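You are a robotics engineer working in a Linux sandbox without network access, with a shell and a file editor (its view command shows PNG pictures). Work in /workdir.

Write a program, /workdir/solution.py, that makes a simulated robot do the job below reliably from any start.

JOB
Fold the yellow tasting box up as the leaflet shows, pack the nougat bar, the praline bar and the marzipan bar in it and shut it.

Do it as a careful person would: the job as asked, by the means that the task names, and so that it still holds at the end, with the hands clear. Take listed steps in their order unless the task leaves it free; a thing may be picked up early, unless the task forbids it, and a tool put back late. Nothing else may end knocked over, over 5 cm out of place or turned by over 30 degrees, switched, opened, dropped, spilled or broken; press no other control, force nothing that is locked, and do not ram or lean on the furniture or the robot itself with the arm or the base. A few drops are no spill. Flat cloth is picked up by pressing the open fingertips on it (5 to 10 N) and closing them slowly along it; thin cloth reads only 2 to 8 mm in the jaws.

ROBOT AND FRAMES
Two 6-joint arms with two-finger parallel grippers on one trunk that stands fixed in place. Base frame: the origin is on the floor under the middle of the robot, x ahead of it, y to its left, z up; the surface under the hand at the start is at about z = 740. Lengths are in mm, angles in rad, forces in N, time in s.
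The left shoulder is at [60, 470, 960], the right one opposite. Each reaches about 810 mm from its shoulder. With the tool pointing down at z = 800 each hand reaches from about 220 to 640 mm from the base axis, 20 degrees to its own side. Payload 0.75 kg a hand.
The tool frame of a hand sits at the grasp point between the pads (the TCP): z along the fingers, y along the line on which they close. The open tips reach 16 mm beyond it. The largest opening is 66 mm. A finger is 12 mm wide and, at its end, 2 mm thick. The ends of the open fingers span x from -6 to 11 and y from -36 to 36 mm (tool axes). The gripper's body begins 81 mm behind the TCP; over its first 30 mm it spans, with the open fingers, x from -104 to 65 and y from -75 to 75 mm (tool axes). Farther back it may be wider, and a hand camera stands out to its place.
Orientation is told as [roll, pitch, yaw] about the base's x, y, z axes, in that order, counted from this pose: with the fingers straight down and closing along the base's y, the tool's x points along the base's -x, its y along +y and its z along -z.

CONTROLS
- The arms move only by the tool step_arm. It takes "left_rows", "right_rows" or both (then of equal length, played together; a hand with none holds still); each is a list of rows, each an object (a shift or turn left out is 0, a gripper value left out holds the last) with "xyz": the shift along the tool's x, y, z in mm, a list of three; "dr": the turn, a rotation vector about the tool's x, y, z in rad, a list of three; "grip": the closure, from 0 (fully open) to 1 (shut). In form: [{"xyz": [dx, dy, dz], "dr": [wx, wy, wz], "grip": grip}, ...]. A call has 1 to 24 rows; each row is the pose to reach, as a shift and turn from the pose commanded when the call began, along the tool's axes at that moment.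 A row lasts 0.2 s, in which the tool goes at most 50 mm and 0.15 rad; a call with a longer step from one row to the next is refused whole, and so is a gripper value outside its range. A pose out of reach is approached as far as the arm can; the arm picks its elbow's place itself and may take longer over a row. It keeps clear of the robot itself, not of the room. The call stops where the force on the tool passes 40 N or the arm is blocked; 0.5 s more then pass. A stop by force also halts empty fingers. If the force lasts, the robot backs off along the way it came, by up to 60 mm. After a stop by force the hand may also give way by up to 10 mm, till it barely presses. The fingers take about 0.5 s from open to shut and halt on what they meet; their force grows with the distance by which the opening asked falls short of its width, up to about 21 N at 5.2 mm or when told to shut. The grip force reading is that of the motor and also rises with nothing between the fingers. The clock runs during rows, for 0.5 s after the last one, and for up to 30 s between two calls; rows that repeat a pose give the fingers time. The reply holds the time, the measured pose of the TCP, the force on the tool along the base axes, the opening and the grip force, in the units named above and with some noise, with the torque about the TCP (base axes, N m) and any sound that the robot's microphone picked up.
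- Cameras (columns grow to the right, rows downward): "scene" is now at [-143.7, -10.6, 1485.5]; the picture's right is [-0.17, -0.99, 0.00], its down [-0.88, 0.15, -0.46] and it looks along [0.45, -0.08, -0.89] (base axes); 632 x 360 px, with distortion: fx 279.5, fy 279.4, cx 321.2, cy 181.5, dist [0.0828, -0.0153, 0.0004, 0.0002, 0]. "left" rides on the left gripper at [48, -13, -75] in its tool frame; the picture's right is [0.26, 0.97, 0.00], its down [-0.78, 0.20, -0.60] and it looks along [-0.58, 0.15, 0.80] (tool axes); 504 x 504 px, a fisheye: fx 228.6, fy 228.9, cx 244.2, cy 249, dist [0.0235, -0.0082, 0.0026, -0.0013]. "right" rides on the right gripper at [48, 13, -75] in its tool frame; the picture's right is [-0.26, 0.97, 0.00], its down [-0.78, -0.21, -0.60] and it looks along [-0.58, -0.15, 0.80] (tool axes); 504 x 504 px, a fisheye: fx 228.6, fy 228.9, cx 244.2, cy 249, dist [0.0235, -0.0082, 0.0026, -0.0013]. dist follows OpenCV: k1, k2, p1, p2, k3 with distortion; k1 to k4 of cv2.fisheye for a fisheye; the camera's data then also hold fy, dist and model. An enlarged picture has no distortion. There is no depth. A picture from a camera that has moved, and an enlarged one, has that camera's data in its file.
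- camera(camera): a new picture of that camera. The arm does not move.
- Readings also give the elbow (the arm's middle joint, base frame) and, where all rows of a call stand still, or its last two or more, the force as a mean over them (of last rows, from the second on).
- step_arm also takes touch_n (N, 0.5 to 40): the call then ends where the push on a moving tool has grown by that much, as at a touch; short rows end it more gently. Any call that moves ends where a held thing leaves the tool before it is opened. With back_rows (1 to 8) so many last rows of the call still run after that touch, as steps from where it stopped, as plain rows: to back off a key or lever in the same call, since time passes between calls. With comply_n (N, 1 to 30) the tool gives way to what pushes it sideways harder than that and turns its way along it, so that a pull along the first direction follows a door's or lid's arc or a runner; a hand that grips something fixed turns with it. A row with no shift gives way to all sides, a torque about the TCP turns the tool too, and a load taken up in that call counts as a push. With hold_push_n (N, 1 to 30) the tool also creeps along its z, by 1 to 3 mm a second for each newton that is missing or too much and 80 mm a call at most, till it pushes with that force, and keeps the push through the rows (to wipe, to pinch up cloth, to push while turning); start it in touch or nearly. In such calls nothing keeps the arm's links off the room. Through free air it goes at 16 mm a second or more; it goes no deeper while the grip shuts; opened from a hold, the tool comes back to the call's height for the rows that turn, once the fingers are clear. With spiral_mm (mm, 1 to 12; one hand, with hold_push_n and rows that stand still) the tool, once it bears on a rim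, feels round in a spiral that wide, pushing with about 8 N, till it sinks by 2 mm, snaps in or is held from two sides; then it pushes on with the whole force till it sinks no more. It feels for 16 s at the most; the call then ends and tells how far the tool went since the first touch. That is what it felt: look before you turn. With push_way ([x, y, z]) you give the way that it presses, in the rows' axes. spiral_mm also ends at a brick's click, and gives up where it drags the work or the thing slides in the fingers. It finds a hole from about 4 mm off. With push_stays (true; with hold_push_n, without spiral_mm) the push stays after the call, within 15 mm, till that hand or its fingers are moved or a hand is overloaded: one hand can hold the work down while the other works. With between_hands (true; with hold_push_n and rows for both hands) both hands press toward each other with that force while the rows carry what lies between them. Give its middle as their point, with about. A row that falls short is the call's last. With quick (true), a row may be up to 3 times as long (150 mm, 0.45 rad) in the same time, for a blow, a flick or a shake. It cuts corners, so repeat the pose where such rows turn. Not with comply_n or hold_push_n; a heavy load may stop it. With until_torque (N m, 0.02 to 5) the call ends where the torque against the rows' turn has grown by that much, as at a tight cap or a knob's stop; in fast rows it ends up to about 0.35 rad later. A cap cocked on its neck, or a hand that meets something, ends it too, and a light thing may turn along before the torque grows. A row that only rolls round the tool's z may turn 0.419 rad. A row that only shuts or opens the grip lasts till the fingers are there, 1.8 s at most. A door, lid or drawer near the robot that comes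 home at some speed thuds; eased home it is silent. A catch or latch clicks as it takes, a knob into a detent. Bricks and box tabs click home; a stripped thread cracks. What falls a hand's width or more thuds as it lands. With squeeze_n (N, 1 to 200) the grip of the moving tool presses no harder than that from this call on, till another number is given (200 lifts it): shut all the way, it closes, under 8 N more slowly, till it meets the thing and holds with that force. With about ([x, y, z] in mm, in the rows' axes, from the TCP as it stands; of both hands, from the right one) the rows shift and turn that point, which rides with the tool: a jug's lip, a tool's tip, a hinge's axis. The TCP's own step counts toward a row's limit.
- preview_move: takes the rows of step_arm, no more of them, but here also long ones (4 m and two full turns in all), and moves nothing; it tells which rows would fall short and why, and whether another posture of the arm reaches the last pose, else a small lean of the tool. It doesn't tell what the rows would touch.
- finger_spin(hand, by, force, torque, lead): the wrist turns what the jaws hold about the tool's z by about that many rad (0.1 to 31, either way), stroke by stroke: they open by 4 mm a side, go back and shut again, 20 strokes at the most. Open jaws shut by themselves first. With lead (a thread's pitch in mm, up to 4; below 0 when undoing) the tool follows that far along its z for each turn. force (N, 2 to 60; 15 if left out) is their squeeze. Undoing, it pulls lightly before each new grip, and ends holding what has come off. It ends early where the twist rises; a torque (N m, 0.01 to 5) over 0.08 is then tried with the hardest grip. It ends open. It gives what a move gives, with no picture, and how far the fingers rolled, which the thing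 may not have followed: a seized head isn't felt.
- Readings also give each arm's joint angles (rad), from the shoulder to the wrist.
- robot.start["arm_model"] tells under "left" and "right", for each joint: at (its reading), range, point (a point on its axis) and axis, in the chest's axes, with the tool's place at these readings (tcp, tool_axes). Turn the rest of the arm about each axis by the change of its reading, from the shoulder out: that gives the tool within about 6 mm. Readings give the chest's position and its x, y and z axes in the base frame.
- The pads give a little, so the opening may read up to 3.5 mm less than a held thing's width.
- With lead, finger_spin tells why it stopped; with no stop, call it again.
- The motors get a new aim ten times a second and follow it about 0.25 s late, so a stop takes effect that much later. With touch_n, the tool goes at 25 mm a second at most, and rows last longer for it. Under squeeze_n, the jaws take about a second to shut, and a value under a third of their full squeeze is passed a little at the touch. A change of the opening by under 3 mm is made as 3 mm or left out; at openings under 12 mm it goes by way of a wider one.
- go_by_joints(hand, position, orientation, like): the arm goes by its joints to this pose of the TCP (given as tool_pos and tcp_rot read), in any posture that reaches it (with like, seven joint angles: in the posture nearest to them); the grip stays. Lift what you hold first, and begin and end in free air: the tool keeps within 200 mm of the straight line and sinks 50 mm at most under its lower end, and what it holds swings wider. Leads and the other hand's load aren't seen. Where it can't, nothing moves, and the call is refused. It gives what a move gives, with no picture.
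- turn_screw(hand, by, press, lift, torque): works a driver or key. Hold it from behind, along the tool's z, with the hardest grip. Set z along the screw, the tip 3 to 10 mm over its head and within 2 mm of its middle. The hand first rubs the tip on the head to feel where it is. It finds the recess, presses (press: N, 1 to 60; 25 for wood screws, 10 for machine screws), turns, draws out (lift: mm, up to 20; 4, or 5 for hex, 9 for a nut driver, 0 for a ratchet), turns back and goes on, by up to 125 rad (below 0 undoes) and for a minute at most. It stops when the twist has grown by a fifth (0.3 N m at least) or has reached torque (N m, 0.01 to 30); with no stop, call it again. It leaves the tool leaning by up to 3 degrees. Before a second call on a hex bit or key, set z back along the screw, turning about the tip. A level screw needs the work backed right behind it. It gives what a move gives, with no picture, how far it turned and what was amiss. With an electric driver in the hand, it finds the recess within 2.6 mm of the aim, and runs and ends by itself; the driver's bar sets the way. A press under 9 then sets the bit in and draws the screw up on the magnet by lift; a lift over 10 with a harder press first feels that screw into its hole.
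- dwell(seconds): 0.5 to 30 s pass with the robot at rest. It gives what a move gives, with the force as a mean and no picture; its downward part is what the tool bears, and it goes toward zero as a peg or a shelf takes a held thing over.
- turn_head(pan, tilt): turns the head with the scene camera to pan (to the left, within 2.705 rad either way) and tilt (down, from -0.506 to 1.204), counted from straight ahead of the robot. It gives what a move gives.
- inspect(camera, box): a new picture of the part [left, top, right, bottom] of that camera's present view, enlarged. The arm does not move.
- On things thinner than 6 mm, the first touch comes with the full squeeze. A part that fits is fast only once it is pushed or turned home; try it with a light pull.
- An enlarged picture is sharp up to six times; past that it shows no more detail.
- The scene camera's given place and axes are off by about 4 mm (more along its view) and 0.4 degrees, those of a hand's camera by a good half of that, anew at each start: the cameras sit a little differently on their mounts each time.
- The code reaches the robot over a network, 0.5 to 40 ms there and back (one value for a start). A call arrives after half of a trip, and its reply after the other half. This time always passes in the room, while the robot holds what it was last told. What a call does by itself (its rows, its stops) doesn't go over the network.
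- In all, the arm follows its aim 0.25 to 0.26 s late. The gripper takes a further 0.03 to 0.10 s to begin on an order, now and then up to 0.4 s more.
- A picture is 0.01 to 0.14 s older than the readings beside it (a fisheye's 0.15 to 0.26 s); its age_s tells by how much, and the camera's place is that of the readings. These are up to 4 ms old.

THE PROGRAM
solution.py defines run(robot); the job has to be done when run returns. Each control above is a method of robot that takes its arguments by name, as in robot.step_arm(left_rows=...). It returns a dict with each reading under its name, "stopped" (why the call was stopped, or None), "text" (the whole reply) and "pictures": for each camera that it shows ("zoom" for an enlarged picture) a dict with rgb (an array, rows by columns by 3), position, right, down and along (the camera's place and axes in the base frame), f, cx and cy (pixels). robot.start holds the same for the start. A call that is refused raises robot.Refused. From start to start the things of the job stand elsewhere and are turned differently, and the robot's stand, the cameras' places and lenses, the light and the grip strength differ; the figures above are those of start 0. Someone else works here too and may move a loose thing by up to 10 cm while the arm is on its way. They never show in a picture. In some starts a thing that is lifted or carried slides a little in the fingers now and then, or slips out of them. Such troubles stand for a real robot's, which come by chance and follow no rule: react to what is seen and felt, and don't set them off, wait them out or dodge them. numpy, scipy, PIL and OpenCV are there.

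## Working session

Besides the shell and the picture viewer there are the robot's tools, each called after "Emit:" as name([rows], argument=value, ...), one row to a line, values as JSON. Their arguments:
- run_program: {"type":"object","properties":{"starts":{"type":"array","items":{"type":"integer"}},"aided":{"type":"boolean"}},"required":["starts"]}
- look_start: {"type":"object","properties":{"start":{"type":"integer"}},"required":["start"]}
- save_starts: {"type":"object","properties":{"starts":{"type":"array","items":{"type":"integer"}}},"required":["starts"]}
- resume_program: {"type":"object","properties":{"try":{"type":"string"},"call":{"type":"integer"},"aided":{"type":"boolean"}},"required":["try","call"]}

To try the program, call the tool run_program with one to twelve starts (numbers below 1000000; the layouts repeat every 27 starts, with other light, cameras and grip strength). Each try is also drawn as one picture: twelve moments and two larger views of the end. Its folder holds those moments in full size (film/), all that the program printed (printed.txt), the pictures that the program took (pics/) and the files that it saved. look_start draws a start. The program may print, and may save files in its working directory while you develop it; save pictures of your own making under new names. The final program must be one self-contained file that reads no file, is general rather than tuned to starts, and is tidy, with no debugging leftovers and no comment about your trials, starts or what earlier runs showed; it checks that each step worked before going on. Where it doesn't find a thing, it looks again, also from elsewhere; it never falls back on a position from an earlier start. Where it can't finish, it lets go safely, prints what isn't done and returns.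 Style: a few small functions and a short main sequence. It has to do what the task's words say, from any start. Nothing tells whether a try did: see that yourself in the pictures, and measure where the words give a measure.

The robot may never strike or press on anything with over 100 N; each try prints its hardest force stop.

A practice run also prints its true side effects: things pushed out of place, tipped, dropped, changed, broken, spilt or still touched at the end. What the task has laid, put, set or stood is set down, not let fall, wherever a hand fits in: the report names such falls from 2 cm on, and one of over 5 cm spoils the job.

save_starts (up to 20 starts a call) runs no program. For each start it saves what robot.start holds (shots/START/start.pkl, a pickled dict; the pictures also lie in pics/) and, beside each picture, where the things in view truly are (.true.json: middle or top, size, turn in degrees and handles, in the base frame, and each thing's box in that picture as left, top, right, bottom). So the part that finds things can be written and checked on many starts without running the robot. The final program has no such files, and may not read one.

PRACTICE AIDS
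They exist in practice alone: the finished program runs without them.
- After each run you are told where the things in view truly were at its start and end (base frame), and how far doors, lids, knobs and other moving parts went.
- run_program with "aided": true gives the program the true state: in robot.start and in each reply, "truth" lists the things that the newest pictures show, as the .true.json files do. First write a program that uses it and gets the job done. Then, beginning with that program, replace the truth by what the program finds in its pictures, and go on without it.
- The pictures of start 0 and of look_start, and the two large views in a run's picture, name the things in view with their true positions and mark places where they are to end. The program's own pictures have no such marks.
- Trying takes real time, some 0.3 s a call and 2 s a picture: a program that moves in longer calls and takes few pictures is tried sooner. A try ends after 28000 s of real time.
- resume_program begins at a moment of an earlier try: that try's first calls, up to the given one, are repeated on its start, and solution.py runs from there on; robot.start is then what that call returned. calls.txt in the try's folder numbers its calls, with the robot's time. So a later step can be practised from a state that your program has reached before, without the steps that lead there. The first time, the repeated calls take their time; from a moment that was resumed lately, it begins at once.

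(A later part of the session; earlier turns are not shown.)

Emit:
run_program(starts=[2700,2703,2705,2707,2709,2710,2712,2715,2716,2717,2726,2753])

```text
start 2700: the program ran to its end; ended at 988 s after 602 calls; force stops 0; side effects: none; picture: runs/130_start2700/film.png
truly, at the start (base frame, mm): yellow tasting box middle [451.0, 51.0, 741.0], turned -165.0 degrees; nougat bar middle [348.0, -268.0, 750.0], turned -109.0 degrees; yellow tasting box inside top [451.0, 49.0, 743.0], turned -165.0 degrees; praline bar middle [462.0, -299.0, 750.0], turned -160.0 degrees; marzipan bar middle [493.0, 418.0, 750.0], turned -143.0 degrees; yellow tasting box right lid wing middle [405.0, -125.0, 741.0], turned to 0.0 degrees (shut 90.0, open 0.0); yellow tasting box right back ear middle [375.0, -52.0, 741.0], turned to 0.0 degrees (shut 90.0, open 0.0); yellow tasting box lid middle [492.0, -99.0, 741.0], turned to -0.0 degrees (shut 90.0, open 0.0); yellow tasting box lid flap middle [510.0, -167.0, 741.0], turned to 0.0 degrees (shut 90.0, open 0.0); yellow tasting box back wall middle [472.0, -27.0, 741.0], turned to -0.0 degrees (shut 90.0, open 0.0); yellow tasting box right side middle [354.0, 24.0, 741.0], turned to 0.0 degrees (shut 90.0, open 0.0); yellow tasting box left lid wing middle [580.0, -78.0, 741.0], turned to 0.0 degrees (shut 90.0, open 0.0); yellow tasting box right front ear middle [333.0, 102.0, 741.0], turned to -0.0 degrees (shut 90.0, open 0.0); yellow tasting box left back ear middle [568.0, 0.0, 741.0], turned to 0.0 degrees (shut 90.0, open 0.0); yellow tasting box inner wall middle [418.0, 170.0, 741.0], turned to 0.0 degrees (shut 90.0, open 0.0); yellow tasting box wall top middle [424.0, 149.0, 741.0],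 turned to -0.0 degrees (shut 90.0, open 0.0)
truly, at the end (base frame, mm): yellow tasting box middle [376.0, -62.0, 741.0], turned 4.0 degrees; nougat bar middle [418.0, -57.0, 753.0], turned 3.0 degrees; yellow tasting box inside top [376.0, -61.0, 743.0], turned 4.0 degrees; praline bar middle [381.0, -59.0, 753.0], turned 2.0 degrees; marzipan bar middle [331.0, -64.0, 753.0], turned 3.0 degrees; yellow tasting box wall top middle [380.0, -121.0, 779.0], turned to 88.0 degrees (shut 90.0, open 0.0); yellow tasting box front wall middle [380.0, -124.0, 760.0], turned to 89.1 degrees (shut 90.0, open 0.0); yellow tasting box inner wall middle [380.0, -117.0, 761.0], turned to 90.9 degrees (shut 90.0, open 0.0); yellow tasting box lid flap middle [379.0, -112.0, 763.0], turned to 84.2 degrees (shut 90.0, open 0.0); yellow tasting box left side middle [295.0, -68.0, 760.0], turned to 89.1 degrees (shut 90.0, open 0.0); yellow tasting box left lid wing middle [299.0, -62.0, 764.0], turned to 91.2 degrees (shut 90.0, open 0.0); yellow tasting box lid middle [376.0, -55.0, 778.0], turned to 94.8 degrees (shut 90.0, open 0.0)
truly, parts that move: yellow tasting box right lid wing turns from 90 (shut) to 0 (open) degrees: 0 at the start, 0 to 153.5 on the way, 89 at the end; yellow tasting box right back ear turns from 90 (shut) to 0 (open) degrees: 0 at the start, -2.2 to 149.8 on the way, 89.2 at the end; yellow tasting box lid turns from 90 (shut) to 0 (open) degrees: -0 at the start, -0.2 to 94.8 on the way, 94.8 at the end; yellow tasting box lid flap turns from 90 (shut) to 0 (open) degrees: 0 at the start, 0 to 113 on the way, 84.2 at the end; yellow tasting box back wall turns from 90 (shut) to 0 (open) degrees: -0 at the start, -0.1 to 90.7 on the way, 86 at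 the end; yellow tasting box right side turns from 90 (shut) to 0 (open) degrees: 0 at the start, -0.1 to 135.4 on the way, 89.1 at the end; yellow tasting box left lid wing turns from 90 (shut) to 0 (open) degrees: 0 at the start, 0 to 157.9 on the way, 91.2 at the end; yellow tasting box right front ear turns from 90 (shut) to 0 (open) degrees: -0 at the start, -2.3 to 148.5 on the way, 89.4 at the end
The box is folded, packed and shut.

start 2703: the program ran to its end; ended at 975 s after 584 calls; force stops 0; side effects: none; picture: runs/130_start2703/film.png
truly, at the start (base frame, mm): yellow tasting box middle [481.0, -64.0, 741.0], turned 8.0 degrees; nougat bar middle [436.0, -302.0, 750.0], turned -175.0 degrees; yellow tasting box inside top [481.0, -62.0, 743.0], turned 8.0 degrees; praline bar middle [579.0, -334.0, 750.0], turned 95.0 degrees; marzipan bar middle [396.0, 315.0, 750.0], turned -136.0 degrees; yellow tasting box left front ear middle [394.0, -158.0, 741.0], turned to 0.0 degrees (shut 90.0, open 0.0); yellow tasting box left side middle [382.0, -78.0, 741.0], turned to 0.0 degrees (shut 90.0, open 0.0); yellow tasting box inner wall middle [499.0, -186.0, 741.0], turned to 0.0 degrees (shut 90.0, open 0.0); yellow tasting box wall top middle [496.0, -165.0, 741.0], turned to -0.0 degrees (shut 90.0, open 0.0); yellow tasting box front wall middle [493.0, -143.0, 741.0], turned to -0.0 degrees (shut 90.0, open 0.0); yellow tasting box left lid wing middle [369.0, 80.0, 741.0], turned to 0.0 degrees (shut 90.0, open 0.0); yellow tasting box left back ear middle [371.0, 1.0, 741.0], turned to 0.0 degrees (shut 90.0, open 0.0); yellow tasting box lid flap middle [449.0, 160.0, 741.0], turned to 0.0 degrees (shut 90.0,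 open 0.0); yellow tasting box lid middle [459.0, 90.0, 741.0], turned to -0.0 degrees (shut 90.0, open 0.0); yellow tasting box back wall middle [470.0, 16.0, 741.0], turned to -0.0 degrees (shut 90.0, open 0.0); yellow tasting box right front ear middle [591.0, -129.0, 741.0], turned to 0.0 degrees (shut 90.0, open 0.0)
truly, at the end (base frame, mm): yellow tasting box middle [381.0, -52.0, 741.0], turned 1.0 degrees; nougat bar middle [385.0, -52.0, 753.0], turned 1.0 degrees; yellow tasting box inside top [381.0, -50.0, 743.0], turned 1.0 degrees; praline bar middle [427.0, -49.0, 753.0], turned -179.0 degrees; marzipan bar middle [337.0, -48.0, 753.0], turned 1.0 degrees; yellow tasting box wall top middle [382.0, -111.0, 779.0], turned to 88.2 degrees (shut 90.0, open 0.0); yellow tasting box front wall middle [382.0, -114.0, 760.0], turned to 89.2 degrees (shut 90.0, open 0.0); yellow tasting box inner wall middle [382.0, -107.0, 761.0], turned to 90.7 degrees (shut 90.0, open 0.0); yellow tasting box lid flap middle [382.0, -102.0, 758.0], turned to 82.2 degrees (shut 90.0, open 0.0); yellow tasting box left side middle [299.0, -53.0, 760.0], turned to 89.8 degrees (shut 90.0, open 0.0); yellow tasting box left lid wing middle [305.0, -48.0, 762.0], turned to 93.4 degrees (shut 90.0, open 0.0); yellow tasting box lid middle [381.0, -45.0, 775.0], turned to 96.9 degrees (shut 90.0, open 0.0)
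truly, parts that move: yellow tasting box left front ear turns from 90 (shut) to 0 (open) degrees: 0 at the start, -9.5 to 152.3 on the way, 89.4 at the end; yellow tasting box left side turns from 90 (shut) to 0 (open) degrees: 0 at the start, 0 to 138.5 on the way, 89.8 at the end; yellow tasting box inner wall turns from 90 (shut) to 0 (open) degrees: 0 at the start, 0 to 129.7 on the way, 90.7 at the end; yellow tasting box wall top turns from 90 (shut) to 0 (open) degrees: -0 at the start, -0 to 90 on the way, 88.2 at the end; yellow tasting box front wall turns from 90 (shut) to 0 (open) degrees: -0 at the start, -0 to 91 on the way, 89.2 at the end; yellow tasting box left lid wing turns from 90 (shut) to 0 (open) degrees: 0 at the start, 0 to 160.7 on the way, 93.4 at the end; yellow tasting box left back ear turns from 90 (shut) to 0 (open) degrees: 0 at the start, -9.5 to 148.6 on the way, 89.8 at the end; yellow tasting box lid flap turns from 90 (shut) to 0 (open) degrees: 0 at the start, 0 to 103.9 on the way, 82.2 at the end
The box is folded, packed and shut.

start 2705: the program ran to its end; ended at 1032 s after 624 calls; force stops 0; side effects: none; picture: runs/130_start2705/film.png
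truly, at the start (base frame, mm): yellow tasting box middle [354.0, -98.0, 741.0], turned 24.0 degrees; nougat bar middle [424.0, -410.0, 750.0], turned -77.0 degrees; yellow tasting box inside top [354.0, -97.0, 743.0], turned 24.0 degrees; praline bar middle [564.0, -249.0, 750.0], turned 142.0 degrees; marzipan bar middle [345.0, 330.0, 750.0], turned -23.0 degrees; yellow tasting box back wall middle [322.0, -25.0, 741.0], turned to -0.0 degrees (shut 90.0, open 0.0); yellow tasting box right back ear middle [413.0, 15.0, 741.0], turned to 0.0 degrees (shut 90.0, open 0.0); yellow tasting box right lid wing middle [372.0, 83.0, 741.0], turned to 0.0 degrees (shut 90.0, open 0.0); yellow tasting box lid middle [291.0, 43.0, 741.0], turned to -0.0 degrees (shut 90.0, open 0.0); yellow tasting box right side middle [446.0, -57.0, 741.0], turned to 0.0 degrees (shut 90.0, open 0.0); yellow tasting box lid flap middle [262.0, 108.0, 741.0], turned to 0.0 degrees (shut 90.0, open 0.0); yellow tasting box left lid wing middle [207.0, 9.0, 741.0], turned to 0.0 degrees (shut 90.0, open 0.0); yellow tasting box left back ear middle [231.0, -67.0, 741.0], turned to 0.0 degrees (shut 90.0, open 0.0); yellow tasting box left side middle [263.0, -139.0, 741.0], turned to 0.0 degrees (shut 90.0, open 0.0); yellow tasting box front wall middle [387.0, -172.0, 741.0], turned to -0.0 degrees (shut 90.0, open 0.0); yellow tasting box right front ear middle [479.0, -131.0, 741.0], turned to -0.0 degrees (shut 90.0, open 0.0)
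truly, at the end (base frame, mm): yellow tasting box middle [394.0, -53.0, 741.0], turned 6.0 degrees; yellow tasting box inside top [394.0, -52.0, 743.0], turned 6.0 degrees; marzipan bar middle [350.0, -58.0, 753.0], turned 5.0 degrees; yellow tasting box wall top middle [400.0, -112.0, 779.0], turned to 89.0 degrees (shut 90.0, open 0.0); yellow tasting box front wall middle [400.0, -115.0, 760.0], turned to 89.1 degrees (shut 90.0, open 0.0); yellow tasting box inner wall middle [400.0, -108.0, 760.0], turned to 89.9 degrees (shut 90.0, open 0.0); yellow tasting box lid flap middle [399.0, -103.0, 758.0], turned to 82.1 degrees (shut 90.0, open 0.0); yellow tasting box left side middle [313.0, -62.0, 760.0], turned to 89.8 degrees (shut 90.0, open 0.0); yellow tasting box left lid wing middle [318.0, -55.0, 762.0], turned to 95.9 degrees (shut 90.0, open 0.0); yellow tasting box lid middle [393.0, -46.0, 775.0], turned to 96.9 degrees (shut 90.0, open 0.0)
truly, parts that move: yellow tasting box back wall turns from 90 (shut) to 0 (open) degrees: -0 at the start, -2 to 90.7 on the way, 86.4 at the end; yellow tasting box right back ear turns from 90 (shut) to 0 (open) degrees: 0 at the start, -8.5 to 147.4 on the way, 89.4 at the end; yellow tasting box right lid wing turns from 90 (shut) to 0 (open) degrees: 0 at the start, 0 to 162.5 on the way, 94.2 at the end; yellow tasting box lid turns from 90 (shut) to 0 (open) degrees: -0 at the start, -0.1 to 97 on the way, 96.9 at the end; yellow tasting box right side turns from 90 (shut) to 0 (open) degrees: 0 at the start, -0.1 to 138.2 on the way, 89.8 at the end; yellow tasting box lid flap turns from 90 (shut) to 0 (open) degrees: 0 at the start, -0.2 to 113.8 on the way, 82.1 at the end; yellow tasting box left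 lid wing turns from 90 (shut) to 0 (open) degrees: 0 at the start, 0 to 166.5 on the way, 95.9 at the end; yellow tasting box left back ear turns from 90 (shut) to 0 (open) degrees: 0 at the start, -6.4 to 150.1 on the way, 89.4 at the end
The box is folded, packed and shut.

start 2707: the program ran to its end; ended at 973 s after 589 calls; force stops 0; side effects: none; picture: runs/130_start2707/film.png
truly, at the start (base frame, mm): yellow tasting box middle [479.0, 103.0, 741.0], turned 15.0 degrees; nougat bar middle [546.0, -268.0, 750.0], turned -113.0 degrees; yellow tasting box inside top [478.0, 105.0, 743.0], turned 15.0 degrees; praline bar middle [638.0, -196.0, 750.0], turned 121.0 degrees; marzipan bar middle [323.0, -6.0, 750.0], turned 88.0 degrees; yellow tasting box left back ear middle [361.0, 153.0, 741.0], turned to 0.0 degrees (shut 90.0, open 0.0); yellow tasting box left side middle [382.0, 77.0, 741.0], turned to 0.0 degrees (shut 90.0, open 0.0); yellow tasting box left front ear middle [404.0, -1.0, 741.0], turned to 0.0 degrees (shut 90.0, open 0.0); yellow tasting box left lid wing middle [349.0, 231.0, 741.0], turned to 0.0 degrees (shut 90.0, open 0.0); yellow tasting box back wall middle [457.0, 181.0, 741.0], turned to -0.0 degrees (shut 90.0, open 0.0); yellow tasting box inner wall middle [511.0, -16.0, 741.0], turned to 0.0 degrees (shut 90.0, open 0.0); yellow tasting box lid middle [437.0, 253.0, 741.0], turned to -0.0 degrees (shut 90.0, open 0.0); yellow tasting box wall top middle [506.0, 5.0, 741.0], turned to -0.0 degrees (shut 90.0, open 0.0); yellow tasting box front wall middle [500.0, 26.0, 741.0], turned to -0.0 degrees (shut 90.0, open 0.0); yellow tasting box lid flap middle [419.0, 321.0, 741.0], turned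 to 0.0 degrees (shut 90.0, open 0.0); yellow tasting box right back ear middle [554.0, 206.0, 741.0], turned to 0.0 degrees (shut 90.0, open 0.0)
truly, at the end (base frame, mm): yellow tasting box middle [381.0, -59.0, 741.0], turned 1.0 degrees; nougat bar middle [428.0, -57.0, 753.0], turned 2.0 degrees; yellow tasting box inside top [381.0, -58.0, 743.0], turned 1.0 degrees; praline bar middle [381.0, -61.0, 753.0], turned -180.0 degrees; marzipan bar middle [334.0, -58.0, 753.0], turned -179.0 degrees; yellow tasting box wall top middle [382.0, -118.0, 779.0], turned to 88.2 degrees (shut 90.0, open 0.0); yellow tasting box front wall middle [382.0, -121.0, 760.0], turned to 89.2 degrees (shut 90.0, open 0.0); yellow tasting box inner wall middle [381.0, -114.0, 761.0], turned to 90.7 degrees (shut 90.0, open 0.0); yellow tasting box lid flap middle [381.0, -109.0, 759.0], turned to 82.6 degrees (shut 90.0, open 0.0); yellow tasting box left side middle [299.0, -60.0, 760.0], turned to 89.8 degrees (shut 90.0, open 0.0); yellow tasting box left lid wing middle [304.0, -55.0, 762.0], turned to 92.2 degrees (shut 90.0, open 0.0); yellow tasting box lid middle [381.0, -52.0, 776.0], turned to 96.4 degrees (shut 90.0, open 0.0); class paper cup middle [302.0, 784.0, 788.0], turned -45.0 degrees
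truly, parts that move: yellow tasting box left back ear turns from 90 (shut) to 0 (open) degrees: 0 at the start, -6.9 to 149.5 on the way, 89.2 at the end; yellow tasting box left side turns from 90 (shut) to 0 (open) degrees: 0 at the start, -0.2 to 137.5 on the way, 89.8 at the end; yellow tasting box left front ear turns from 90 (shut) to 0 (open) degrees: 0 at the start, -6.9 to 151 on the way, 89.4 at the end; yellow tasting box left lid wing turns from 90 (shut) to 0 (open) degrees: 0 at the start, -0.1 to 158.9 on the way, 92.2 at the end; yellow tasting box back wall turns from 90 (shut) to 0 (open) degrees: -0 at the start, -0.2 to 90.7 on the way, 86.3 at the end; yellow tasting box inner wall turns from 90 (shut) to 0 (open) degrees: 0 at the start, 0 to 125.1 on the way, 90.7 at the end; yellow tasting box lid turns from 90 (shut) to 0 (open) degrees: -0 at the start, -0.1 to 96.4 on the way, 96.4 at the end; yellow tasting box wall top turns from 90 (shut) to 0 (open) degrees: -0 at the start, -0 to 90 on the way, 88.2 at the end
The box is folded, packed and shut.

start 2709: the program ran to its end; ended at 928 s after 553 calls; force stops 0; side effects: none; picture: runs/130_start2709/film.png
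truly, at the start (base frame, mm): yellow tasting box middle [389.0, -120.0, 741.0], turned -88.0 degrees; nougat bar middle [434.0, -333.0, 750.0], turned 38.0 degrees; yellow tasting box inside top [391.0, -120.0, 743.0], turned -88.0 degrees; praline bar middle [618.0, -309.0, 750.0], turned 114.0 degrees; marzipan bar middle [544.0, 343.0, 750.0], turned -80.0 degrees; yellow tasting box right back ear middle [472.0, -217.0, 741.0], turned to 0.0 degrees (shut 90.0, open 0.0); yellow tasting box left side middle [386.0, -20.0, 741.0], turned to 0.0 degrees (shut 90.0, open 0.0); yellow tasting box right side middle [393.0, -220.0, 741.0], turned to 0.0 degrees (shut 90.0, open 0.0); yellow tasting box left front ear middle [305.0, -23.0, 741.0], turned to 0.0 degrees (shut 90.0, open 0.0); yellow tasting box right lid wing middle [550.0, -205.0, 741.0], turned to 0.0 degrees (shut 90.0, open 0.0); yellow tasting box left back ear middle [465.0, -17.0, 741.0], turned to 0.0 degrees (shut 90.0, open 0.0); yellow tasting box right front ear middle [312.0, -222.0, 741.0], turned to 0.0 degrees (shut 90.0, open 0.0); yellow tasting box back wall middle [470.0, -117.0, 741.0], turned to -0.0 degrees (shut 90.0, open 0.0); yellow tasting box front wall middle [309.0, -123.0, 741.0], turned to -0.0 degrees (shut 90.0, open 0.0); yellow tasting box lid middle [544.0, -114.0, 741.0], turned to -0.0 degrees (shut 90.0, open 0.0); yellow tasting box wall top middle [287.0, -123.0, 741.0], turned to -0.0 degrees (shut 90.0, open 0.0)
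truly, at the end (base frame, mm): yellow tasting box middle [382.0, -61.0, 741.0], turned 2.0 degrees; nougat bar middle [430.0, -58.0, 753.0], turned -178.0 degrees; yellow tasting box inside top [382.0, -59.0, 743.0], turned 2.0 degrees; praline bar middle [383.0, -56.0, 753.0], turned -178.0 degrees; marzipan bar middle [336.0, -61.0, 753.0], turned 2.0 degrees; yellow tasting box wall top middle [385.0, -119.0, 779.0], turned to 88.6 degrees (shut 90.0, open 0.0); yellow tasting box front wall middle [385.0, -123.0, 760.0], turned to 89.2 degrees (shut 90.0, open 0.0); yellow tasting box inner wall middle [384.0, -115.0, 760.0], turned to 90.3 degrees (shut 90.0, open 0.0); yellow tasting box lid flap middle [384.0, -111.0, 758.0], turned to 82.4 degrees (shut 90.0, open 0.0); yellow tasting box left side middle [301.0, -64.0, 760.0], turned to 89.8 degrees (shut 90.0, open 0.0); yellow tasting box left lid wing middle [306.0, -58.0, 762.0], turned to 92.8 degrees (shut 90.0, open 0.0); yellow tasting box lid middle [382.0, -53.0, 775.0], turned to 96.6 degrees (shut 90.0, open 0.0)
truly, parts that move: yellow tasting box right back ear turns from 90 (shut) to 0 (open) degrees: 0 at the start, -12.3 to 149.7 on the way, 89.6 at the end; yellow tasting box left side turns from 90 (shut) to 0 (open) degrees: 0 at the start, -0.1 to 139.1 on the way, 89.8 at the end; yellow tasting box right side turns from 90 (shut) to 0 (open) degrees: 0 at the start, -0.1 to 139.7 on the way, 89.8 at the end; yellow tasting box left front ear turns from 90 (shut) to 0 (open) degrees: 0 at the start, -10.8 to 149.5 on the way, 89.4 at the end; yellow tasting box right lid wing turns from 90 (shut) to 0 (open) degrees: 0 at the start, 0 to 160.2 on the way, 93 at the end; yellow tasting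 box left back ear turns from 90 (shut) to 0 (open) degrees: 0 at the start, -10.7 to 151 on the way, 89.6 at the end; yellow tasting box right front ear turns from 90 (shut) to 0 (open) degrees: 0 at the start, -12.3 to 149.5 on the way, 89.4 at the end; yellow tasting box back wall turns from 90 (shut) to 0 (open) degrees: -0 at the start, -0.2 to 90.7 on the way, 86.4 at the end
The box is folded, packed and shut.

start 2710: the program ran to its end; ended at 954 s after 582 calls; force stops 0; side effects: none; picture: runs/130_start2710/film.png
truly, at the start (base frame, mm): yellow tasting box middle [416.0, -53.0, 741.0], turned -10.0 degrees; nougat bar middle [519.0, -245.0, 750.0], turned 122.0 degrees; yellow tasting box inside top [416.0, -52.0, 743.0], turned -10.0 degrees; praline bar middle [359.0, -250.0, 750.0], turned -62.0 degrees; marzipan bar middle [400.0, 366.0, 750.0], turned -51.0 degrees; yellow tasting box left back ear middle [331.0, 42.0, 741.0], turned to 0.0 degrees (shut 90.0, open 0.0); yellow tasting box left lid wing middle [353.0, 117.0, 741.0], turned to 0.0 degrees (shut 90.0, open 0.0); yellow tasting box back wall middle [429.0, 26.0, 741.0], turned to -0.0 degrees (shut 90.0, open 0.0); yellow tasting box lid middle [442.0, 100.0, 741.0], turned to -0.0 degrees (shut 90.0, open 0.0); yellow tasting box left side middle [317.0, -37.0, 741.0], turned to 0.0 degrees (shut 90.0, open 0.0); yellow tasting box lid flap middle [454.0, 169.0, 741.0], turned to 0.0 degrees (shut 90.0, open 0.0); yellow tasting box inner wall middle [395.0, -175.0, 741.0], turned to 0.0 degrees (shut 90.0, open 0.0); yellow tasting box right front ear middle [501.0, -150.0, 741.0], turned to 0.0 degrees (shut 90.0, open 0.0); yellow tasting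 box wall top middle [399.0, -154.0, 741.0], turned to -0.0 degrees (shut 90.0, open 0.0); yellow tasting box right lid wing middle [531.0, 87.0, 741.0], turned to 0.0 degrees (shut 90.0, open 0.0); yellow tasting box right back ear middle [528.0, 8.0, 741.0], turned to 0.0 degrees (shut 90.0, open 0.0)
truly, at the end (base frame, mm): yellow tasting box middle [386.0, -55.0, 741.0], turned 2.0 degrees; nougat bar middle [385.0, -58.0, 753.0], turned -179.0 degrees; yellow tasting box inside top [386.0, -53.0, 743.0], turned 2.0 degrees; praline bar middle [431.0, -55.0, 753.0], turned 2.0 degrees; marzipan bar middle [339.0, -54.0, 753.0], turned 1.0 degrees; yellow tasting box wall top middle [387.0, -113.0, 779.0], turned to 86.8 degrees (shut 90.0, open 0.0); yellow tasting box front wall middle [387.0, -117.0, 760.0], turned to 89.2 degrees (shut 90.0, open 0.0); yellow tasting box inner wall middle [387.0, -110.0, 761.0], turned to 92.1 degrees (shut 90.0, open 0.0); yellow tasting box lid flap middle [387.0, -105.0, 758.0], turned to 82.4 degrees (shut 90.0, open 0.0); yellow tasting box left side middle [304.0, -57.0, 760.0], turned to 89.8 degrees (shut 90.0, open 0.0); yellow tasting box left lid wing middle [310.0, -51.0, 762.0], turned to 94.8 degrees (shut 90.0, open 0.0); yellow tasting box lid middle [386.0, -48.0, 775.0], turned to 96.7 degrees (shut 90.0, open 0.0)
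truly, parts that move: yellow tasting box left back ear turns from 90 (shut) to 0 (open) degrees: 0 at the start, -7.9 to 148.2 on the way, 89.9 at the end; yellow tasting box left lid wing turns from 90 (shut) to 0 (open) degrees: 0 at the start, 0 to 164.1 on the way, 94.8 at the end; yellow tasting box back wall turns from 90 (shut) to 0 (open) degrees: -0 at the start, -0.4 to 90.7 on the way, 86.4 at the end; yellow tasting box lid turns from 90 (shut) to 0 (open) degrees: -0 at the start, -0.2 to 96.7 on the way, 96.7 at the end; yellow tasting box left side turns from 90 (shut) to 0 (open) degrees: 0 at the start, -0.1 to 137.9 on the way, 89.8 at the end; yellow tasting box lid flap turns from 90 (shut) to 0 (open) degrees: 0 at the start, 0 to 108.9 on the way, 82.4 at the end; yellow tasting box inner wall turns from 90 (shut) to 0 (open) degrees: 0 at the start, 0 to 126 on the way, 92.1 at the end; yellow tasting box right front ear turns from 90 (shut) to 0 (open) degrees: 0 at the start, -10.5 to 149.9 on the way, 89.4 at the end
The box is folded, packed and shut.

start 2712: the program ran to its end; ended at 925 s after 563 calls; force stops 0; side effects: none; picture: runs/130_start2712/film.png
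truly, at the start (base frame, mm): yellow tasting box middle [445.0, 135.0, 741.0], turned 147.0 degrees; nougat bar middle [435.0, -317.0, 750.0], turned -154.0 degrees; yellow tasting box inside top [444.0, 134.0, 743.0], turned 147.0 degrees; praline bar middle [574.0, -256.0, 750.0], turned 165.0 degrees; marzipan bar middle [468.0, 396.0, 750.0], turned 25.0 degrees; yellow tasting box lid flap middle [321.0, -54.0, 741.0], turned to 0.0 degrees (shut 90.0, open 0.0); yellow tasting box left lid wing middle [434.0, -46.0, 741.0], turned to 0.0 degrees (shut 90.0, open 0.0); yellow tasting box lid middle [360.0, 5.0, 741.0], turned to -0.0 degrees (shut 90.0, open 0.0); yellow tasting box right front ear middle [405.0, 258.0, 741.0], turned to 0.0 degrees (shut 90.0, open 0.0); yellow tasting box right side middle [361.0, 190.0, 741.0], turned to 0.0 degrees (shut 90.0, open 0.0); yellow tasting box front wall middle [489.0, 203.0, 741.0], turned to -0.0 degrees (shut 90.0, open 0.0); yellow tasting box wall top middle [500.0, 221.0, 741.0], turned to -0.0 degrees (shut 90.0, open 0.0); yellow tasting box right lid wing middle [283.0, 53.0, 741.0], turned to 0.0 degrees (shut 90.0, open 0.0); yellow tasting box inner wall middle [512.0, 239.0, 741.0], turned to 0.0 degrees (shut 90.0, open 0.0); yellow tasting box right back ear middle [318.0, 123.0, 741.0], turned to 0.0 degrees (shut 90.0, open 0.0); yellow tasting box back wall middle [401.0, 68.0, 741.0], turned to -0.0 degrees (shut 90.0, open 0.0)
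truly, at the end (base frame, mm): yellow tasting box middle [388.0, -63.0, 741.0], turned 1.0 degrees; nougat bar middle [435.0, -63.0, 753.0], turned 1.0 degrees; yellow tasting box inside top [388.0, -61.0, 743.0], turned 1.0 degrees; praline bar middle [389.0, -61.0, 753.0], turned -179.0 degrees; marzipan bar middle [344.0, -64.0, 753.0], turned -179.0 degrees; yellow tasting box wall top middle [389.0, -122.0, 779.0], turned to 88.3 degrees (shut 90.0, open 0.0); yellow tasting box front wall middle [389.0, -125.0, 760.0], turned to 89.1 degrees (shut 90.0, open 0.0); yellow tasting box inner wall middle [389.0, -118.0, 761.0], turned to 90.6 degrees (shut 90.0, open 0.0); yellow tasting box lid flap middle [389.0, -113.0, 758.0], turned to 82.1 degrees (shut 90.0, open 0.0); yellow tasting box left side middle [306.0, -65.0, 760.0], turned to 89.8 degrees (shut 90.0, open 0.0); yellow tasting box left lid wing middle [311.0, -59.0, 762.0], turned to 92.6 degrees (shut 90.0, open 0.0); yellow tasting box lid middle [388.0, -56.0, 775.0], turned to 96.9 degrees (shut 90.0, open 0.0); yellow tasting box right side middle [469.0, -61.0, 760.0], turned to 89.8 degrees (shut 90.0, open 0.0); yellow tasting box right lid wing middle [465.0, -56.0, 762.0], turned to 91.1 degrees (shut 90.0, open 0.0)
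truly, parts that move: yellow tasting box lid flap turns from 90 (shut) to 0 (open) degrees: 0 at the start, 0 to 101.3 on the way, 82.1 at the end; yellow tasting box left lid wing turns from 90 (shut) to 0 (open) degrees: 0 at the start, 0 to 158.8 on the way, 92.6 at the end; yellow tasting box lid turns from 90 (shut) to 0 (open) degrees: -0 at the start, -0.1 to 96.9 on the way, 96.9 at the end; yellow tasting box right front ear turns from 90 (shut) to 0 (open) degrees: 0 at the start, -12.6 to 149.7 on the way, 89.4 at the end; yellow tasting box right side turns from 90 (shut) to 0 (open) degrees: 0 at the start, -0.1 to 140 on the way, 89.8 at the end; yellow tasting box front wall turns from 90 (shut) to 0 (open) degrees: -0 at the start, -0.1 to 91 on the way, 89.1 at the end; yellow tasting box wall top turns from 90 (shut) to 0 (open) degrees: -0 at the start, -0 to 90.3 on the way, 88.3 at the end; yellow tasting box right lid wing turns from 90 (shut) to 0 (open) degrees: 0 at the start, 0 to 155.6 on the way, 91.1 at the end
The box is folded, packed and shut.

start 2715: the program ran to its end; ended at 993 s after 605 calls; force stops 0; side effects: none; picture: runs/130_start2715/film.png
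truly, at the start (base frame, mm): yellow tasting box middle [439.0, -46.0, 741.0], turned -8.0 degrees; nougat bar middle [373.0, -265.0, 750.0], turned 161.0 degrees; yellow tasting box inside top [439.0, -44.0, 743.0], turned -8.0 degrees; praline bar middle [473.0, -361.0, 750.0], turned -123.0 degrees; marzipan bar middle [367.0, 284.0, 750.0], turned 8.0 degrees; yellow tasting box left lid wing middle [371.0, 123.0, 741.0], turned to 0.0 degrees (shut 90.0, open 0.0); yellow tasting box left back ear middle [351.0, 47.0, 741.0], turned to 0.0 degrees (shut 90.0, open 0.0); yellow tasting box inner wall middle [421.0, -168.0, 741.0], turned to 0.0 degrees (shut 90.0, open 0.0); yellow tasting box lid middle [461.0, 108.0, 741.0], turned to -0.0 degrees (shut 90.0, open 0.0); yellow tasting box back wall middle [450.0, 33.0, 741.0], turned to -0.0 degrees (shut 90.0, open 0.0); yellow tasting box left side middle [339.0, -32.0, 741.0], turned to 0.0 degrees (shut 90.0, open 0.0); yellow tasting box wall top middle [424.0, -147.0, 741.0], turned to -0.0 degrees (shut 90.0, open 0.0); yellow tasting box right front ear middle [526.0, -140.0, 741.0], turned to 0.0 degrees (shut 90.0, open 0.0); yellow tasting box lid flap middle [471.0, 178.0, 741.0], turned to 0.0 degrees (shut 90.0, open 0.0); yellow tasting box front wall middle [427.0, -126.0, 741.0], turned to -0.0 degrees (shut 90.0, open 0.0); yellow tasting box right lid wing middle [550.0, 97.0, 741.0], turned to 0.0 degrees (shut 90.0, open 0.0)
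truly, at the end (base frame, mm): yellow tasting box middle [389.0, -59.0, 741.0], turned 1.0 degrees; nougat bar middle [438.0, -53.0, 753.0], turned -179.0 degrees; yellow tasting box inside top [389.0, -57.0, 743.0], turned 1.0 degrees; praline bar middle [391.0, -56.0, 753.0], turned 1.0 degrees; marzipan bar middle [342.0, -60.0, 753.0], turned -178.0 degrees; yellow tasting box wall top middle [390.0, -118.0, 779.0], turned to 85.0 degrees (shut 90.0, open 0.0); yellow tasting box front wall middle [390.0, -121.0, 760.0], turned to 89.2 degrees (shut 90.0, open 0.0); yellow tasting box inner wall middle [390.0, -114.0, 761.0], turned to 93.9 degrees (shut 90.0, open 0.0); yellow tasting box lid flap middle [390.0, -109.0, 759.0], turned to 82.8 degrees (shut 90.0, open 0.0); yellow tasting box left side middle [308.0, -60.0, 760.0], turned to 89.8 degrees (shut 90.0, open 0.0); yellow tasting box left lid wing middle [314.0, -55.0, 762.0], turned to 98.0 degrees (shut 90.0, open 0.0); yellow tasting box lid middle [389.0, -52.0, 776.0], turned to 96.2 degrees (shut 90.0, open 0.0); yellow tasting box right side middle [471.0, -58.0, 760.0], turned to 89.8 degrees (shut 90.0, open 0.0); yellow tasting box right lid wing middle [465.0, -52.0, 762.0], turned to 96.0 degrees (shut 90.0, open 0.0)
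truly, parts that move: yellow tasting box left lid wing turns from 90 (shut) to 0 (open) degrees: 0 at the start, 0 to 167.6 on the way, 98 at the end; yellow tasting box left back ear turns from 90 (shut) to 0 (open) degrees: 0 at the start, -22.4 to 145.1 on the way, 89.2 at the end; yellow tasting box inner wall turns from 90 (shut) to 0 (open) degrees: 0 at the start, 0 to 130.1 on the way, 93.9 at the end; yellow tasting box lid turns from 90 (shut) to 0 (open) degrees: -0 at the start, -0.2 to 96.3 on the way, 96.2 at the end; yellow tasting box back wall turns from 90 (shut) to 0 (open) degrees: -0 at the start, -0.9 to 90.9 on the way, 86.3 at the end; yellow tasting box left side turns from 90 (shut) to 0 (open) degrees: 0 at the start, -0.1 to 143.7 on the way, 89.8 at the end; yellow tasting box wall top turns from 90 (shut) to 0 (open) degrees: -0 at the start, -0 to 86.1 on the way, 85 at the end; yellow tasting box right front ear turns from 90 (shut) to 0 (open) degrees: 0 at the start, -11.2 to 151 on the way, 89.4 at the end
The box is folded, packed and shut.

start 2716: the program ran to its end; ended at 1012 s after 605 calls; force stops 0; side effects: none; picture: runs/130_start2716/film.png
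truly, at the start (base frame, mm): yellow tasting box middle [452.0, 98.0, 741.0], turned 123.0 degrees; nougat bar middle [436.0, -219.0, 750.0], turned 11.0 degrees; yellow tasting box inside top [450.0, 97.0, 743.0], turned 123.0 degrees; praline bar middle [622.0, -251.0, 750.0], turned -12.0 degrees; marzipan bar middle [617.0, 348.0, 750.0], turned 102.0 degrees; yellow tasting box right back ear middle [331.0, 139.0, 741.0], turned to 0.0 degrees (shut 90.0, open 0.0); yellow tasting box right side middle [397.0, 182.0, 741.0], turned to 0.0 degrees (shut 90.0, open 0.0); yellow tasting box right lid wing middle [270.0, 88.0, 741.0], turned to 0.0 degrees (shut 90.0, open 0.0); yellow tasting box lid flap middle [262.0, -25.0, 741.0], turned to -0.0 degrees (shut 90.0, open 0.0); yellow tasting box left lid wing middle [369.0, -64.0, 741.0], turned to 0.0 degrees (shut 90.0, open 0.0); yellow tasting box back wall middle [385.0, 54.0, 741.0], turned to -0.0 degrees (shut 90.0, open 0.0); yellow tasting box lid middle [322.0, 14.0, 741.0], turned to -0.0 degrees (shut 90.0, open 0.0); yellow tasting box right front ear middle [466.0, 226.0, 741.0], turned to 0.0 degrees (shut 90.0, open 0.0); yellow tasting box left back ear middle [440.0, -29.0, 741.0], turned to 0.0 degrees (shut 90.0, open 0.0); yellow tasting box front wall middle [519.0, 142.0, 741.0], turned to -0.0 degrees (shut 90.0, open 0.0); yellow tasting box wall top middle [538.0, 154.0, 741.0], turned to -0.0 degrees (shut 90.0, open 0.0)
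truly, at the end (base frame, mm): yellow tasting box middle [383.0, -64.0, 741.0], turned 1.0 degrees; nougat bar middle [432.0, -63.0, 753.0], turned -178.0 degrees; yellow tasting box inside top [383.0, -63.0, 743.0], turned 1.0 degrees; praline bar middle [395.0, -57.0, 753.0], turned 1.0 degrees; marzipan bar middle [338.0, -68.0, 753.0], turned -180.0 degrees; yellow tasting box wall top middle [384.0, -123.0, 779.0], turned to 88.1 degrees (shut 90.0, open 0.0); yellow tasting box front wall middle [384.0, -126.0, 760.0], turned to 89.2 degrees (shut 90.0, open 0.0); yellow tasting box inner wall middle [384.0, -119.0, 761.0], turned to 90.8 degrees (shut 90.0, open 0.0); yellow tasting box lid flap middle [384.0, -114.0, 759.0], turned to 82.8 degrees (shut 90.0, open 0.0); yellow tasting box left side middle [301.0, -66.0, 760.0], turned to 89.7 degrees (shut 90.0, open 0.0); yellow tasting box left lid wing middle [307.0, -60.0, 762.0], turned to 92.3 degrees (shut 90.0, open 0.0); yellow tasting box lid middle [383.0, -57.0, 776.0], turned to 96.3 degrees (shut 90.0, open 0.0)
truly, parts that move: yellow tasting box right back ear turns from 90 (shut) to 0 (open) degrees: 0 at the start, -4.2 to 149.8 on the way, 89.2 at the end; yellow tasting box right side turns from 90 (shut) to 0 (open) degrees: 0 at the start, -0.1 to 136.1 on the way, 89.7 at the end; yellow tasting box right lid wing turns from 90 (shut) to 0 (open) degrees: 0 at the start, 0 to 155 on the way, 90.1 at the end; yellow tasting box lid flap turns from 90 (shut) to 0 (open) degrees: -0 at the start, -0 to 100.2 on the way, 82.8 at the end; yellow tasting box left lid wing turns from 90 (shut) to 0 (open) degrees: 0 at the start, -0.1 to 158.7 on the way, 92.3 at the end; yellow tasting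 box back wall turns from 90 (shut) to 0 (open) degrees: -0 at the start, -0.1 to 90.7 on the way, 86.2 at the end; yellow tasting box lid turns from 90 (shut) to 0 (open) degrees: -0 at the start, -0.2 to 96.3 on the way, 96.3 at the end; yellow tasting box right front ear turns from 90 (shut) to 0 (open) degrees: 0 at the start, -4.2 to 147.2 on the way, 89.4 at the end
The box is folded, packed and shut.

start 2717: the program ran to its end; ended at 972 s after 582 calls; force stops 0; side effects: none; picture: runs/130_start2717/film.png
truly, at the start (base frame, mm): yellow tasting box middle [453.0, -41.0, 741.0], turned 4.0 degrees; nougat bar middle [414.0, -289.0, 750.0], turned -110.0 degrees; yellow tasting box inside top [453.0, -39.0, 743.0], turned 4.0 degrees; praline bar middle [643.0, -255.0, 750.0], turned -171.0 degrees; marzipan bar middle [535.0, 297.0, 750.0], turned 169.0 degrees; yellow tasting box left lid wing middle [351.0, 110.0, 741.0], turned to 0.0 degrees (shut 90.0, open 0.0); yellow tasting box left back ear middle [348.0, 31.0, 741.0], turned to 0.0 degrees (shut 90.0, open 0.0); yellow tasting box left front ear middle [360.0, -129.0, 741.0], turned to 0.0 degrees (shut 90.0, open 0.0); yellow tasting box inner wall middle [463.0, -164.0, 741.0], turned to 0.0 degrees (shut 90.0, open 0.0); yellow tasting box lid middle [442.0, 114.0, 741.0], turned to -0.0 degrees (shut 90.0, open 0.0); yellow tasting box back wall middle [447.0, 40.0, 741.0], turned to -0.0 degrees (shut 90.0, open 0.0); yellow tasting box wall top middle [461.0, -142.0, 741.0], turned to -0.0 degrees (shut 90.0, open 0.0); yellow tasting box front wall middle [460.0, -121.0, 741.0], turned to -0.0 degrees (shut 90.0, open 0.0); yellow tasting box left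 side middle [354.0, -48.0, 741.0], turned to 0.0 degrees (shut 90.0, open 0.0); yellow tasting box lid flap middle [436.0, 185.0, 741.0], turned to 0.0 degrees (shut 90.0, open 0.0); yellow tasting box right lid wing middle [532.0, 124.0, 741.0], turned to 0.0 degrees (shut 90.0, open 0.0)
truly, at the end (base frame, mm): yellow tasting box middle [394.0, -60.0, 741.0], turned 3.0 degrees; nougat bar middle [441.0, -57.0, 753.0], turned 2.0 degrees; yellow tasting box inside top [394.0, -58.0, 743.0], turned 3.0 degrees; praline bar middle [396.0, -58.0, 753.0], turned 5.0 degrees; marzipan bar middle [348.0, -61.0, 753.0], turned -178.0 degrees; yellow tasting box wall top middle [397.0, -119.0, 779.0], turned to 89.0 degrees (shut 90.0, open 0.0); yellow tasting box front wall middle [397.0, -122.0, 760.0], turned to 89.1 degrees (shut 90.0, open 0.0); yellow tasting box inner wall middle [397.0, -115.0, 760.0], turned to 89.9 degrees (shut 90.0, open 0.0); yellow tasting box lid flap middle [396.0, -110.0, 759.0], turned to 82.7 degrees (shut 90.0, open 0.0); yellow tasting box left side middle [312.0, -64.0, 760.0], turned to 89.8 degrees (shut 90.0, open 0.0); yellow tasting box left lid wing middle [317.0, -58.0, 762.0], turned to 92.6 degrees (shut 90.0, open 0.0); yellow tasting box lid middle [393.0, -53.0, 776.0], turned to 96.4 degrees (shut 90.0, open 0.0); yellow tasting box right side middle [475.0, -56.0, 760.0], turned to 89.8 degrees (shut 90.0, open 0.0); yellow tasting box right lid wing middle [470.0, -51.0, 762.0], turned to 92.0 degrees (shut 90.0, open 0.0)
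truly, parts that move: yellow tasting box left lid wing turns from 90 (shut) to 0 (open) degrees: 0 at the start, 0 to 162.1 on the way, 92.6 at the end; yellow tasting box left back ear turns from 90 (shut) to 0 (open) degrees: 0 at the start, -13.7 to 147.4 on the way, 89.2 at the end; yellow tasting box left front ear turns from 90 (shut) to 0 (open) degrees: 0 at the start, -13.8 to 153.8 on the way, 89.4 at the end; yellow tasting box inner wall turns from 90 (shut) to 0 (open) degrees: 0 at the start, 0 to 126.2 on the way, 89.9 at the end; yellow tasting box lid turns from 90 (shut) to 0 (open) degrees: -0 at the start, -0.2 to 96.5 on the way, 96.4 at the end; yellow tasting box back wall turns from 90 (shut) to 0 (open) degrees: -0 at the start, -0.2 to 90.7 on the way, 86.2 at the end; yellow tasting box wall top turns from 90 (shut) to 0 (open) degrees: -0 at the start, -0 to 90.9 on the way, 89 at the end; yellow tasting box front wall turns from 90 (shut) to 0 (open) degrees: -0 at the start, -0.1 to 90.8 on the way, 89.1 at the end
The box is folded, packed and shut.

start 2726: the program ran to its end; ended at 1039 s after 646 calls; force stops 0; side effects: none; picture: runs/130_start2726/film.png
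truly, at the start (base frame, mm): yellow tasting box middle [504.0, 252.0, 741.0], turned -172.0 degrees; nougat bar middle [491.0, -225.0, 750.0], turned -89.0 degrees; yellow tasting box inside top [504.0, 250.0, 743.0], turned -172.0 degrees; praline bar middle [628.0, -215.0, 750.0], turned 40.0 degrees; marzipan bar middle [613.0, 415.0, 750.0], turned -159.0 degrees; yellow tasting box right lid wing middle [435.0, 83.0, 741.0], turned to 0.0 degrees (shut 90.0, open 0.0); yellow tasting box right front ear middle [394.0, 319.0, 741.0], turned to -0.0 degrees (shut 90.0, open 0.0); yellow tasting box right side middle [404.0, 238.0, 741.0], turned to 0.0 degrees (shut 90.0, open 0.0); yellow tasting box lid flap middle [533.0, 28.0, 741.0], turned to 0.0 degrees (shut 90.0, open 0.0); yellow tasting box right back ear middle [415.0, 160.0, 741.0], turned to 0.0 degrees (shut 90.0, open 0.0); yellow tasting box lid middle [524.0, 98.0, 741.0], turned to -0.0 degrees (shut 90.0, open 0.0); yellow tasting box front wall middle [493.0, 331.0, 741.0], turned to -0.0 degrees (shut 90.0, open 0.0); yellow tasting box wall top middle [490.0, 353.0, 741.0], turned to -0.0 degrees (shut 90.0, open 0.0); yellow tasting box inner wall middle [487.0, 374.0, 741.0], turned to 0.0 degrees (shut 90.0, open 0.0); yellow tasting box back wall middle [514.0, 172.0, 741.0], turned to -0.0 degrees (shut 90.0, open 0.0); yellow tasting box left lid wing middle [614.0, 107.0, 741.0], turned to 0.0 degrees (shut 90.0, open 0.0)
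truly, at the end (base frame, mm): yellow tasting box middle [435.0, -86.0, 741.0], turned 2.0 degrees; nougat bar middle [442.0, -83.0, 753.0], turned 2.0 degrees; yellow tasting box inside top [435.0, -85.0, 743.0], turned 2.0 degrees; praline bar middle [482.0, -83.0, 753.0], turned -176.0 degrees; marzipan bar middle [392.0, -91.0, 753.0], turned -178.0 degrees; yellow tasting box wall top middle [437.0, -145.0, 779.0], turned to 90.3 degrees (shut 90.0, open 0.0); yellow tasting box front wall middle [437.0, -148.0, 760.0], turned to 89.2 degrees (shut 90.0, open 0.0); yellow tasting box inner wall middle [437.0, -141.0, 760.0], turned to 88.6 degrees (shut 90.0, open 0.0); yellow tasting box lid flap middle [437.0, -136.0, 759.0], turned to 82.6 degrees (shut 90.0, open 0.0); yellow tasting box left side middle [353.0, -90.0, 760.0], turned to 89.8 degrees (shut 90.0, open 0.0); yellow tasting box left lid wing middle [357.0, -84.0, 762.0], turned to 88.7 degrees (shut 90.0, open 0.0); yellow tasting box lid middle [434.0, -79.0, 776.0], turned to 96.5 degrees (shut 90.0, open 0.0); yellow tasting box left back ear middle [372.0, -30.0, 760.0], turned to 89.2 degrees (shut 90.0, open 0.0); yellow tasting box right side middle [516.0, -83.0, 760.0], turned to 89.8 degrees (shut 90.0, open 0.0); yellow tasting box right lid wing middle [511.0, -78.0, 762.0], turned to 91.9 degrees (shut 90.0, open 0.0)
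truly, parts that move: yellow tasting box right lid wing turns from 90 (shut) to 0 (open) degrees: 0 at the start, 0 to 160 on the way, 91.9 at the end; yellow tasting box right front ear turns from 90 (shut) to 0 (open) degrees: -0 at the start, -10.9 to 146.7 on the way, 89.4 at the end; yellow tasting box right side turns from 90 (shut) to 0 (open) degrees: 0 at the start, -0.1 to 139.2 on the way, 89.8 at the end; yellow tasting box lid flap turns from 90 (shut) to 0 (open) degrees: 0 at the start, 0 to 116.7 on the way, 82.6 at the end; yellow tasting box right back ear turns from 90 (shut) to 0 (open) degrees: 0 at the start, -10.9 to 145.6 on the way, 89.2 at the end; yellow tasting box lid turns from 90 (shut) to 0 (open) degrees: -0 at the start, -0.2 to 96.6 on the way, 96.5 at the end; yellow tasting box front wall turns from 90 (shut) to 0 (open) degrees: -0 at the start, -0.2 to 91.3 on the way, 89.2 at the end; yellow tasting box wall top turns from 90 (shut) to 0 (open) degrees: -0 at the start, -0 to 92.3 on the way, 90.3 at the end
The box is folded, packed and shut.

start 2753: the program ran to its end; ended at 1067 s after 657 calls; force stops 0; side effects: none; picture: runs/130_start2753/film.png
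truly, at the start (base frame, mm): yellow tasting box middle [504.0, 252.0, 741.0], turned -172.0 degrees; nougat bar middle [491.0, -225.0, 750.0], turned -89.0 degrees; yellow tasting box inside top [504.0, 250.0, 743.0], turned -172.0 degrees; praline bar middle [628.0, -215.0, 750.0], turned 40.0 degrees; marzipan bar middle [613.0, 415.0, 750.0], turned -159.0 degrees; yellow tasting box right front ear middle [394.0, 319.0, 741.0], turned to -0.0 degrees (shut 90.0, open 0.0); yellow tasting box right side middle [404.0, 238.0, 741.0], turned to 0.0 degrees (shut 90.0, open 0.0); yellow tasting box wall top middle [490.0, 353.0, 741.0], turned to -0.0 degrees (shut 90.0, open 0.0); yellow tasting box front wall middle [493.0, 331.0, 741.0], turned to -0.0 degrees (shut 90.0, open 0.0); yellow tasting box inner wall middle [487.0, 374.0, 741.0], turned to 0.0 degrees (shut 90.0, open 0.0); yellow tasting box right back ear middle [415.0, 160.0, 741.0], turned to 0.0 degrees (shut 90.0, open 0.0); yellow tasting box left front ear middle [592.0, 345.0, 741.0], turned to 0.0 degrees (shut 90.0, open 0.0); yellow tasting box back wall middle [514.0, 172.0, 741.0], turned to -0.0 degrees (shut 90.0, open 0.0); yellow tasting box left side middle [603.0, 265.0, 741.0], turned to 0.0 degrees (shut 90.0, open 0.0); yellow tasting box right lid wing middle [435.0, 83.0, 741.0], turned to 0.0 degrees (shut 90.0, open 0.0); yellow tasting box left back ear middle [613.0, 186.0, 741.0], turned to 0.0 degrees (shut 90.0, open 0.0)
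truly, at the end (base frame, mm): yellow tasting box middle [437.0, -83.0, 741.0], turned 2.0 degrees; nougat bar middle [439.0, -84.0, 753.0], turned 1.0 degrees; yellow tasting box inside top [437.0, -81.0, 743.0], turned 2.0 degrees; praline bar middle [485.0, -78.0, 753.0], turned -175.0 degrees; marzipan bar middle [391.0, -85.0, 753.0], turned -178.0 degrees; yellow tasting box wall top middle [439.0, -141.0, 779.0], turned to 89.5 degrees (shut 90.0, open 0.0); yellow tasting box front wall middle [439.0, -145.0, 760.0], turned to 89.1 degrees (shut 90.0, open 0.0); yellow tasting box inner wall middle [439.0, -138.0, 760.0], turned to 89.4 degrees (shut 90.0, open 0.0); yellow tasting box lid flap middle [439.0, -133.0, 759.0], turned to 82.4 degrees (shut 90.0, open 0.0); yellow tasting box left side middle [355.0, -86.0, 760.0], turned to 89.8 degrees (shut 90.0, open 0.0); yellow tasting box left lid wing middle [360.0, -80.0, 762.0], turned to 92.1 degrees (shut 90.0, open 0.0); yellow tasting box lid middle [436.0, -75.0, 776.0], turned to 96.6 degrees (shut 90.0, open 0.0)
truly, parts that move: yellow tasting box right front ear turns from 90 (shut) to 0 (open) degrees: -0 at the start, -8.9 to 150.6 on the way, 89.4 at the end; yellow tasting box right side turns from 90 (shut) to 0 (open) degrees: 0 at the start, -0.1 to 138.4 on the way, 89.8 at the end; yellow tasting box wall top turns from 90 (shut) to 0 (open) degrees: -0 at the start, -0 to 91.4 on the way, 89.5 at the end; yellow tasting box front wall turns from 90 (shut) to 0 (open) degrees: -0 at the start, -0.1 to 90.8 on the way, 89.1 at the end; yellow tasting box inner wall turns from 90 (shut) to 0 (open) degrees: 0 at the start, 0 to 125.8 on the way, 89.4 at the end; yellow tasting box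 right back ear turns from 90 (shut) to 0 (open) degrees: 0 at the start, -8.8 to 147.5 on the way, 89.2 at the end; yellow tasting box left front ear turns from 90 (shut) to 0 (open) degrees: 0 at the start, -8.3 to 147.7 on the way, 89.4 at the end; yellow tasting box back wall turns from 90 (shut) to 0 (open) degrees: -0 at the start, -0.5 to 90.7 on the way, 86.3 at the end
put_aside: the nougat bar has been moved
put_aside: the bar is not in the hand
The box is folded, packed and shut.
```

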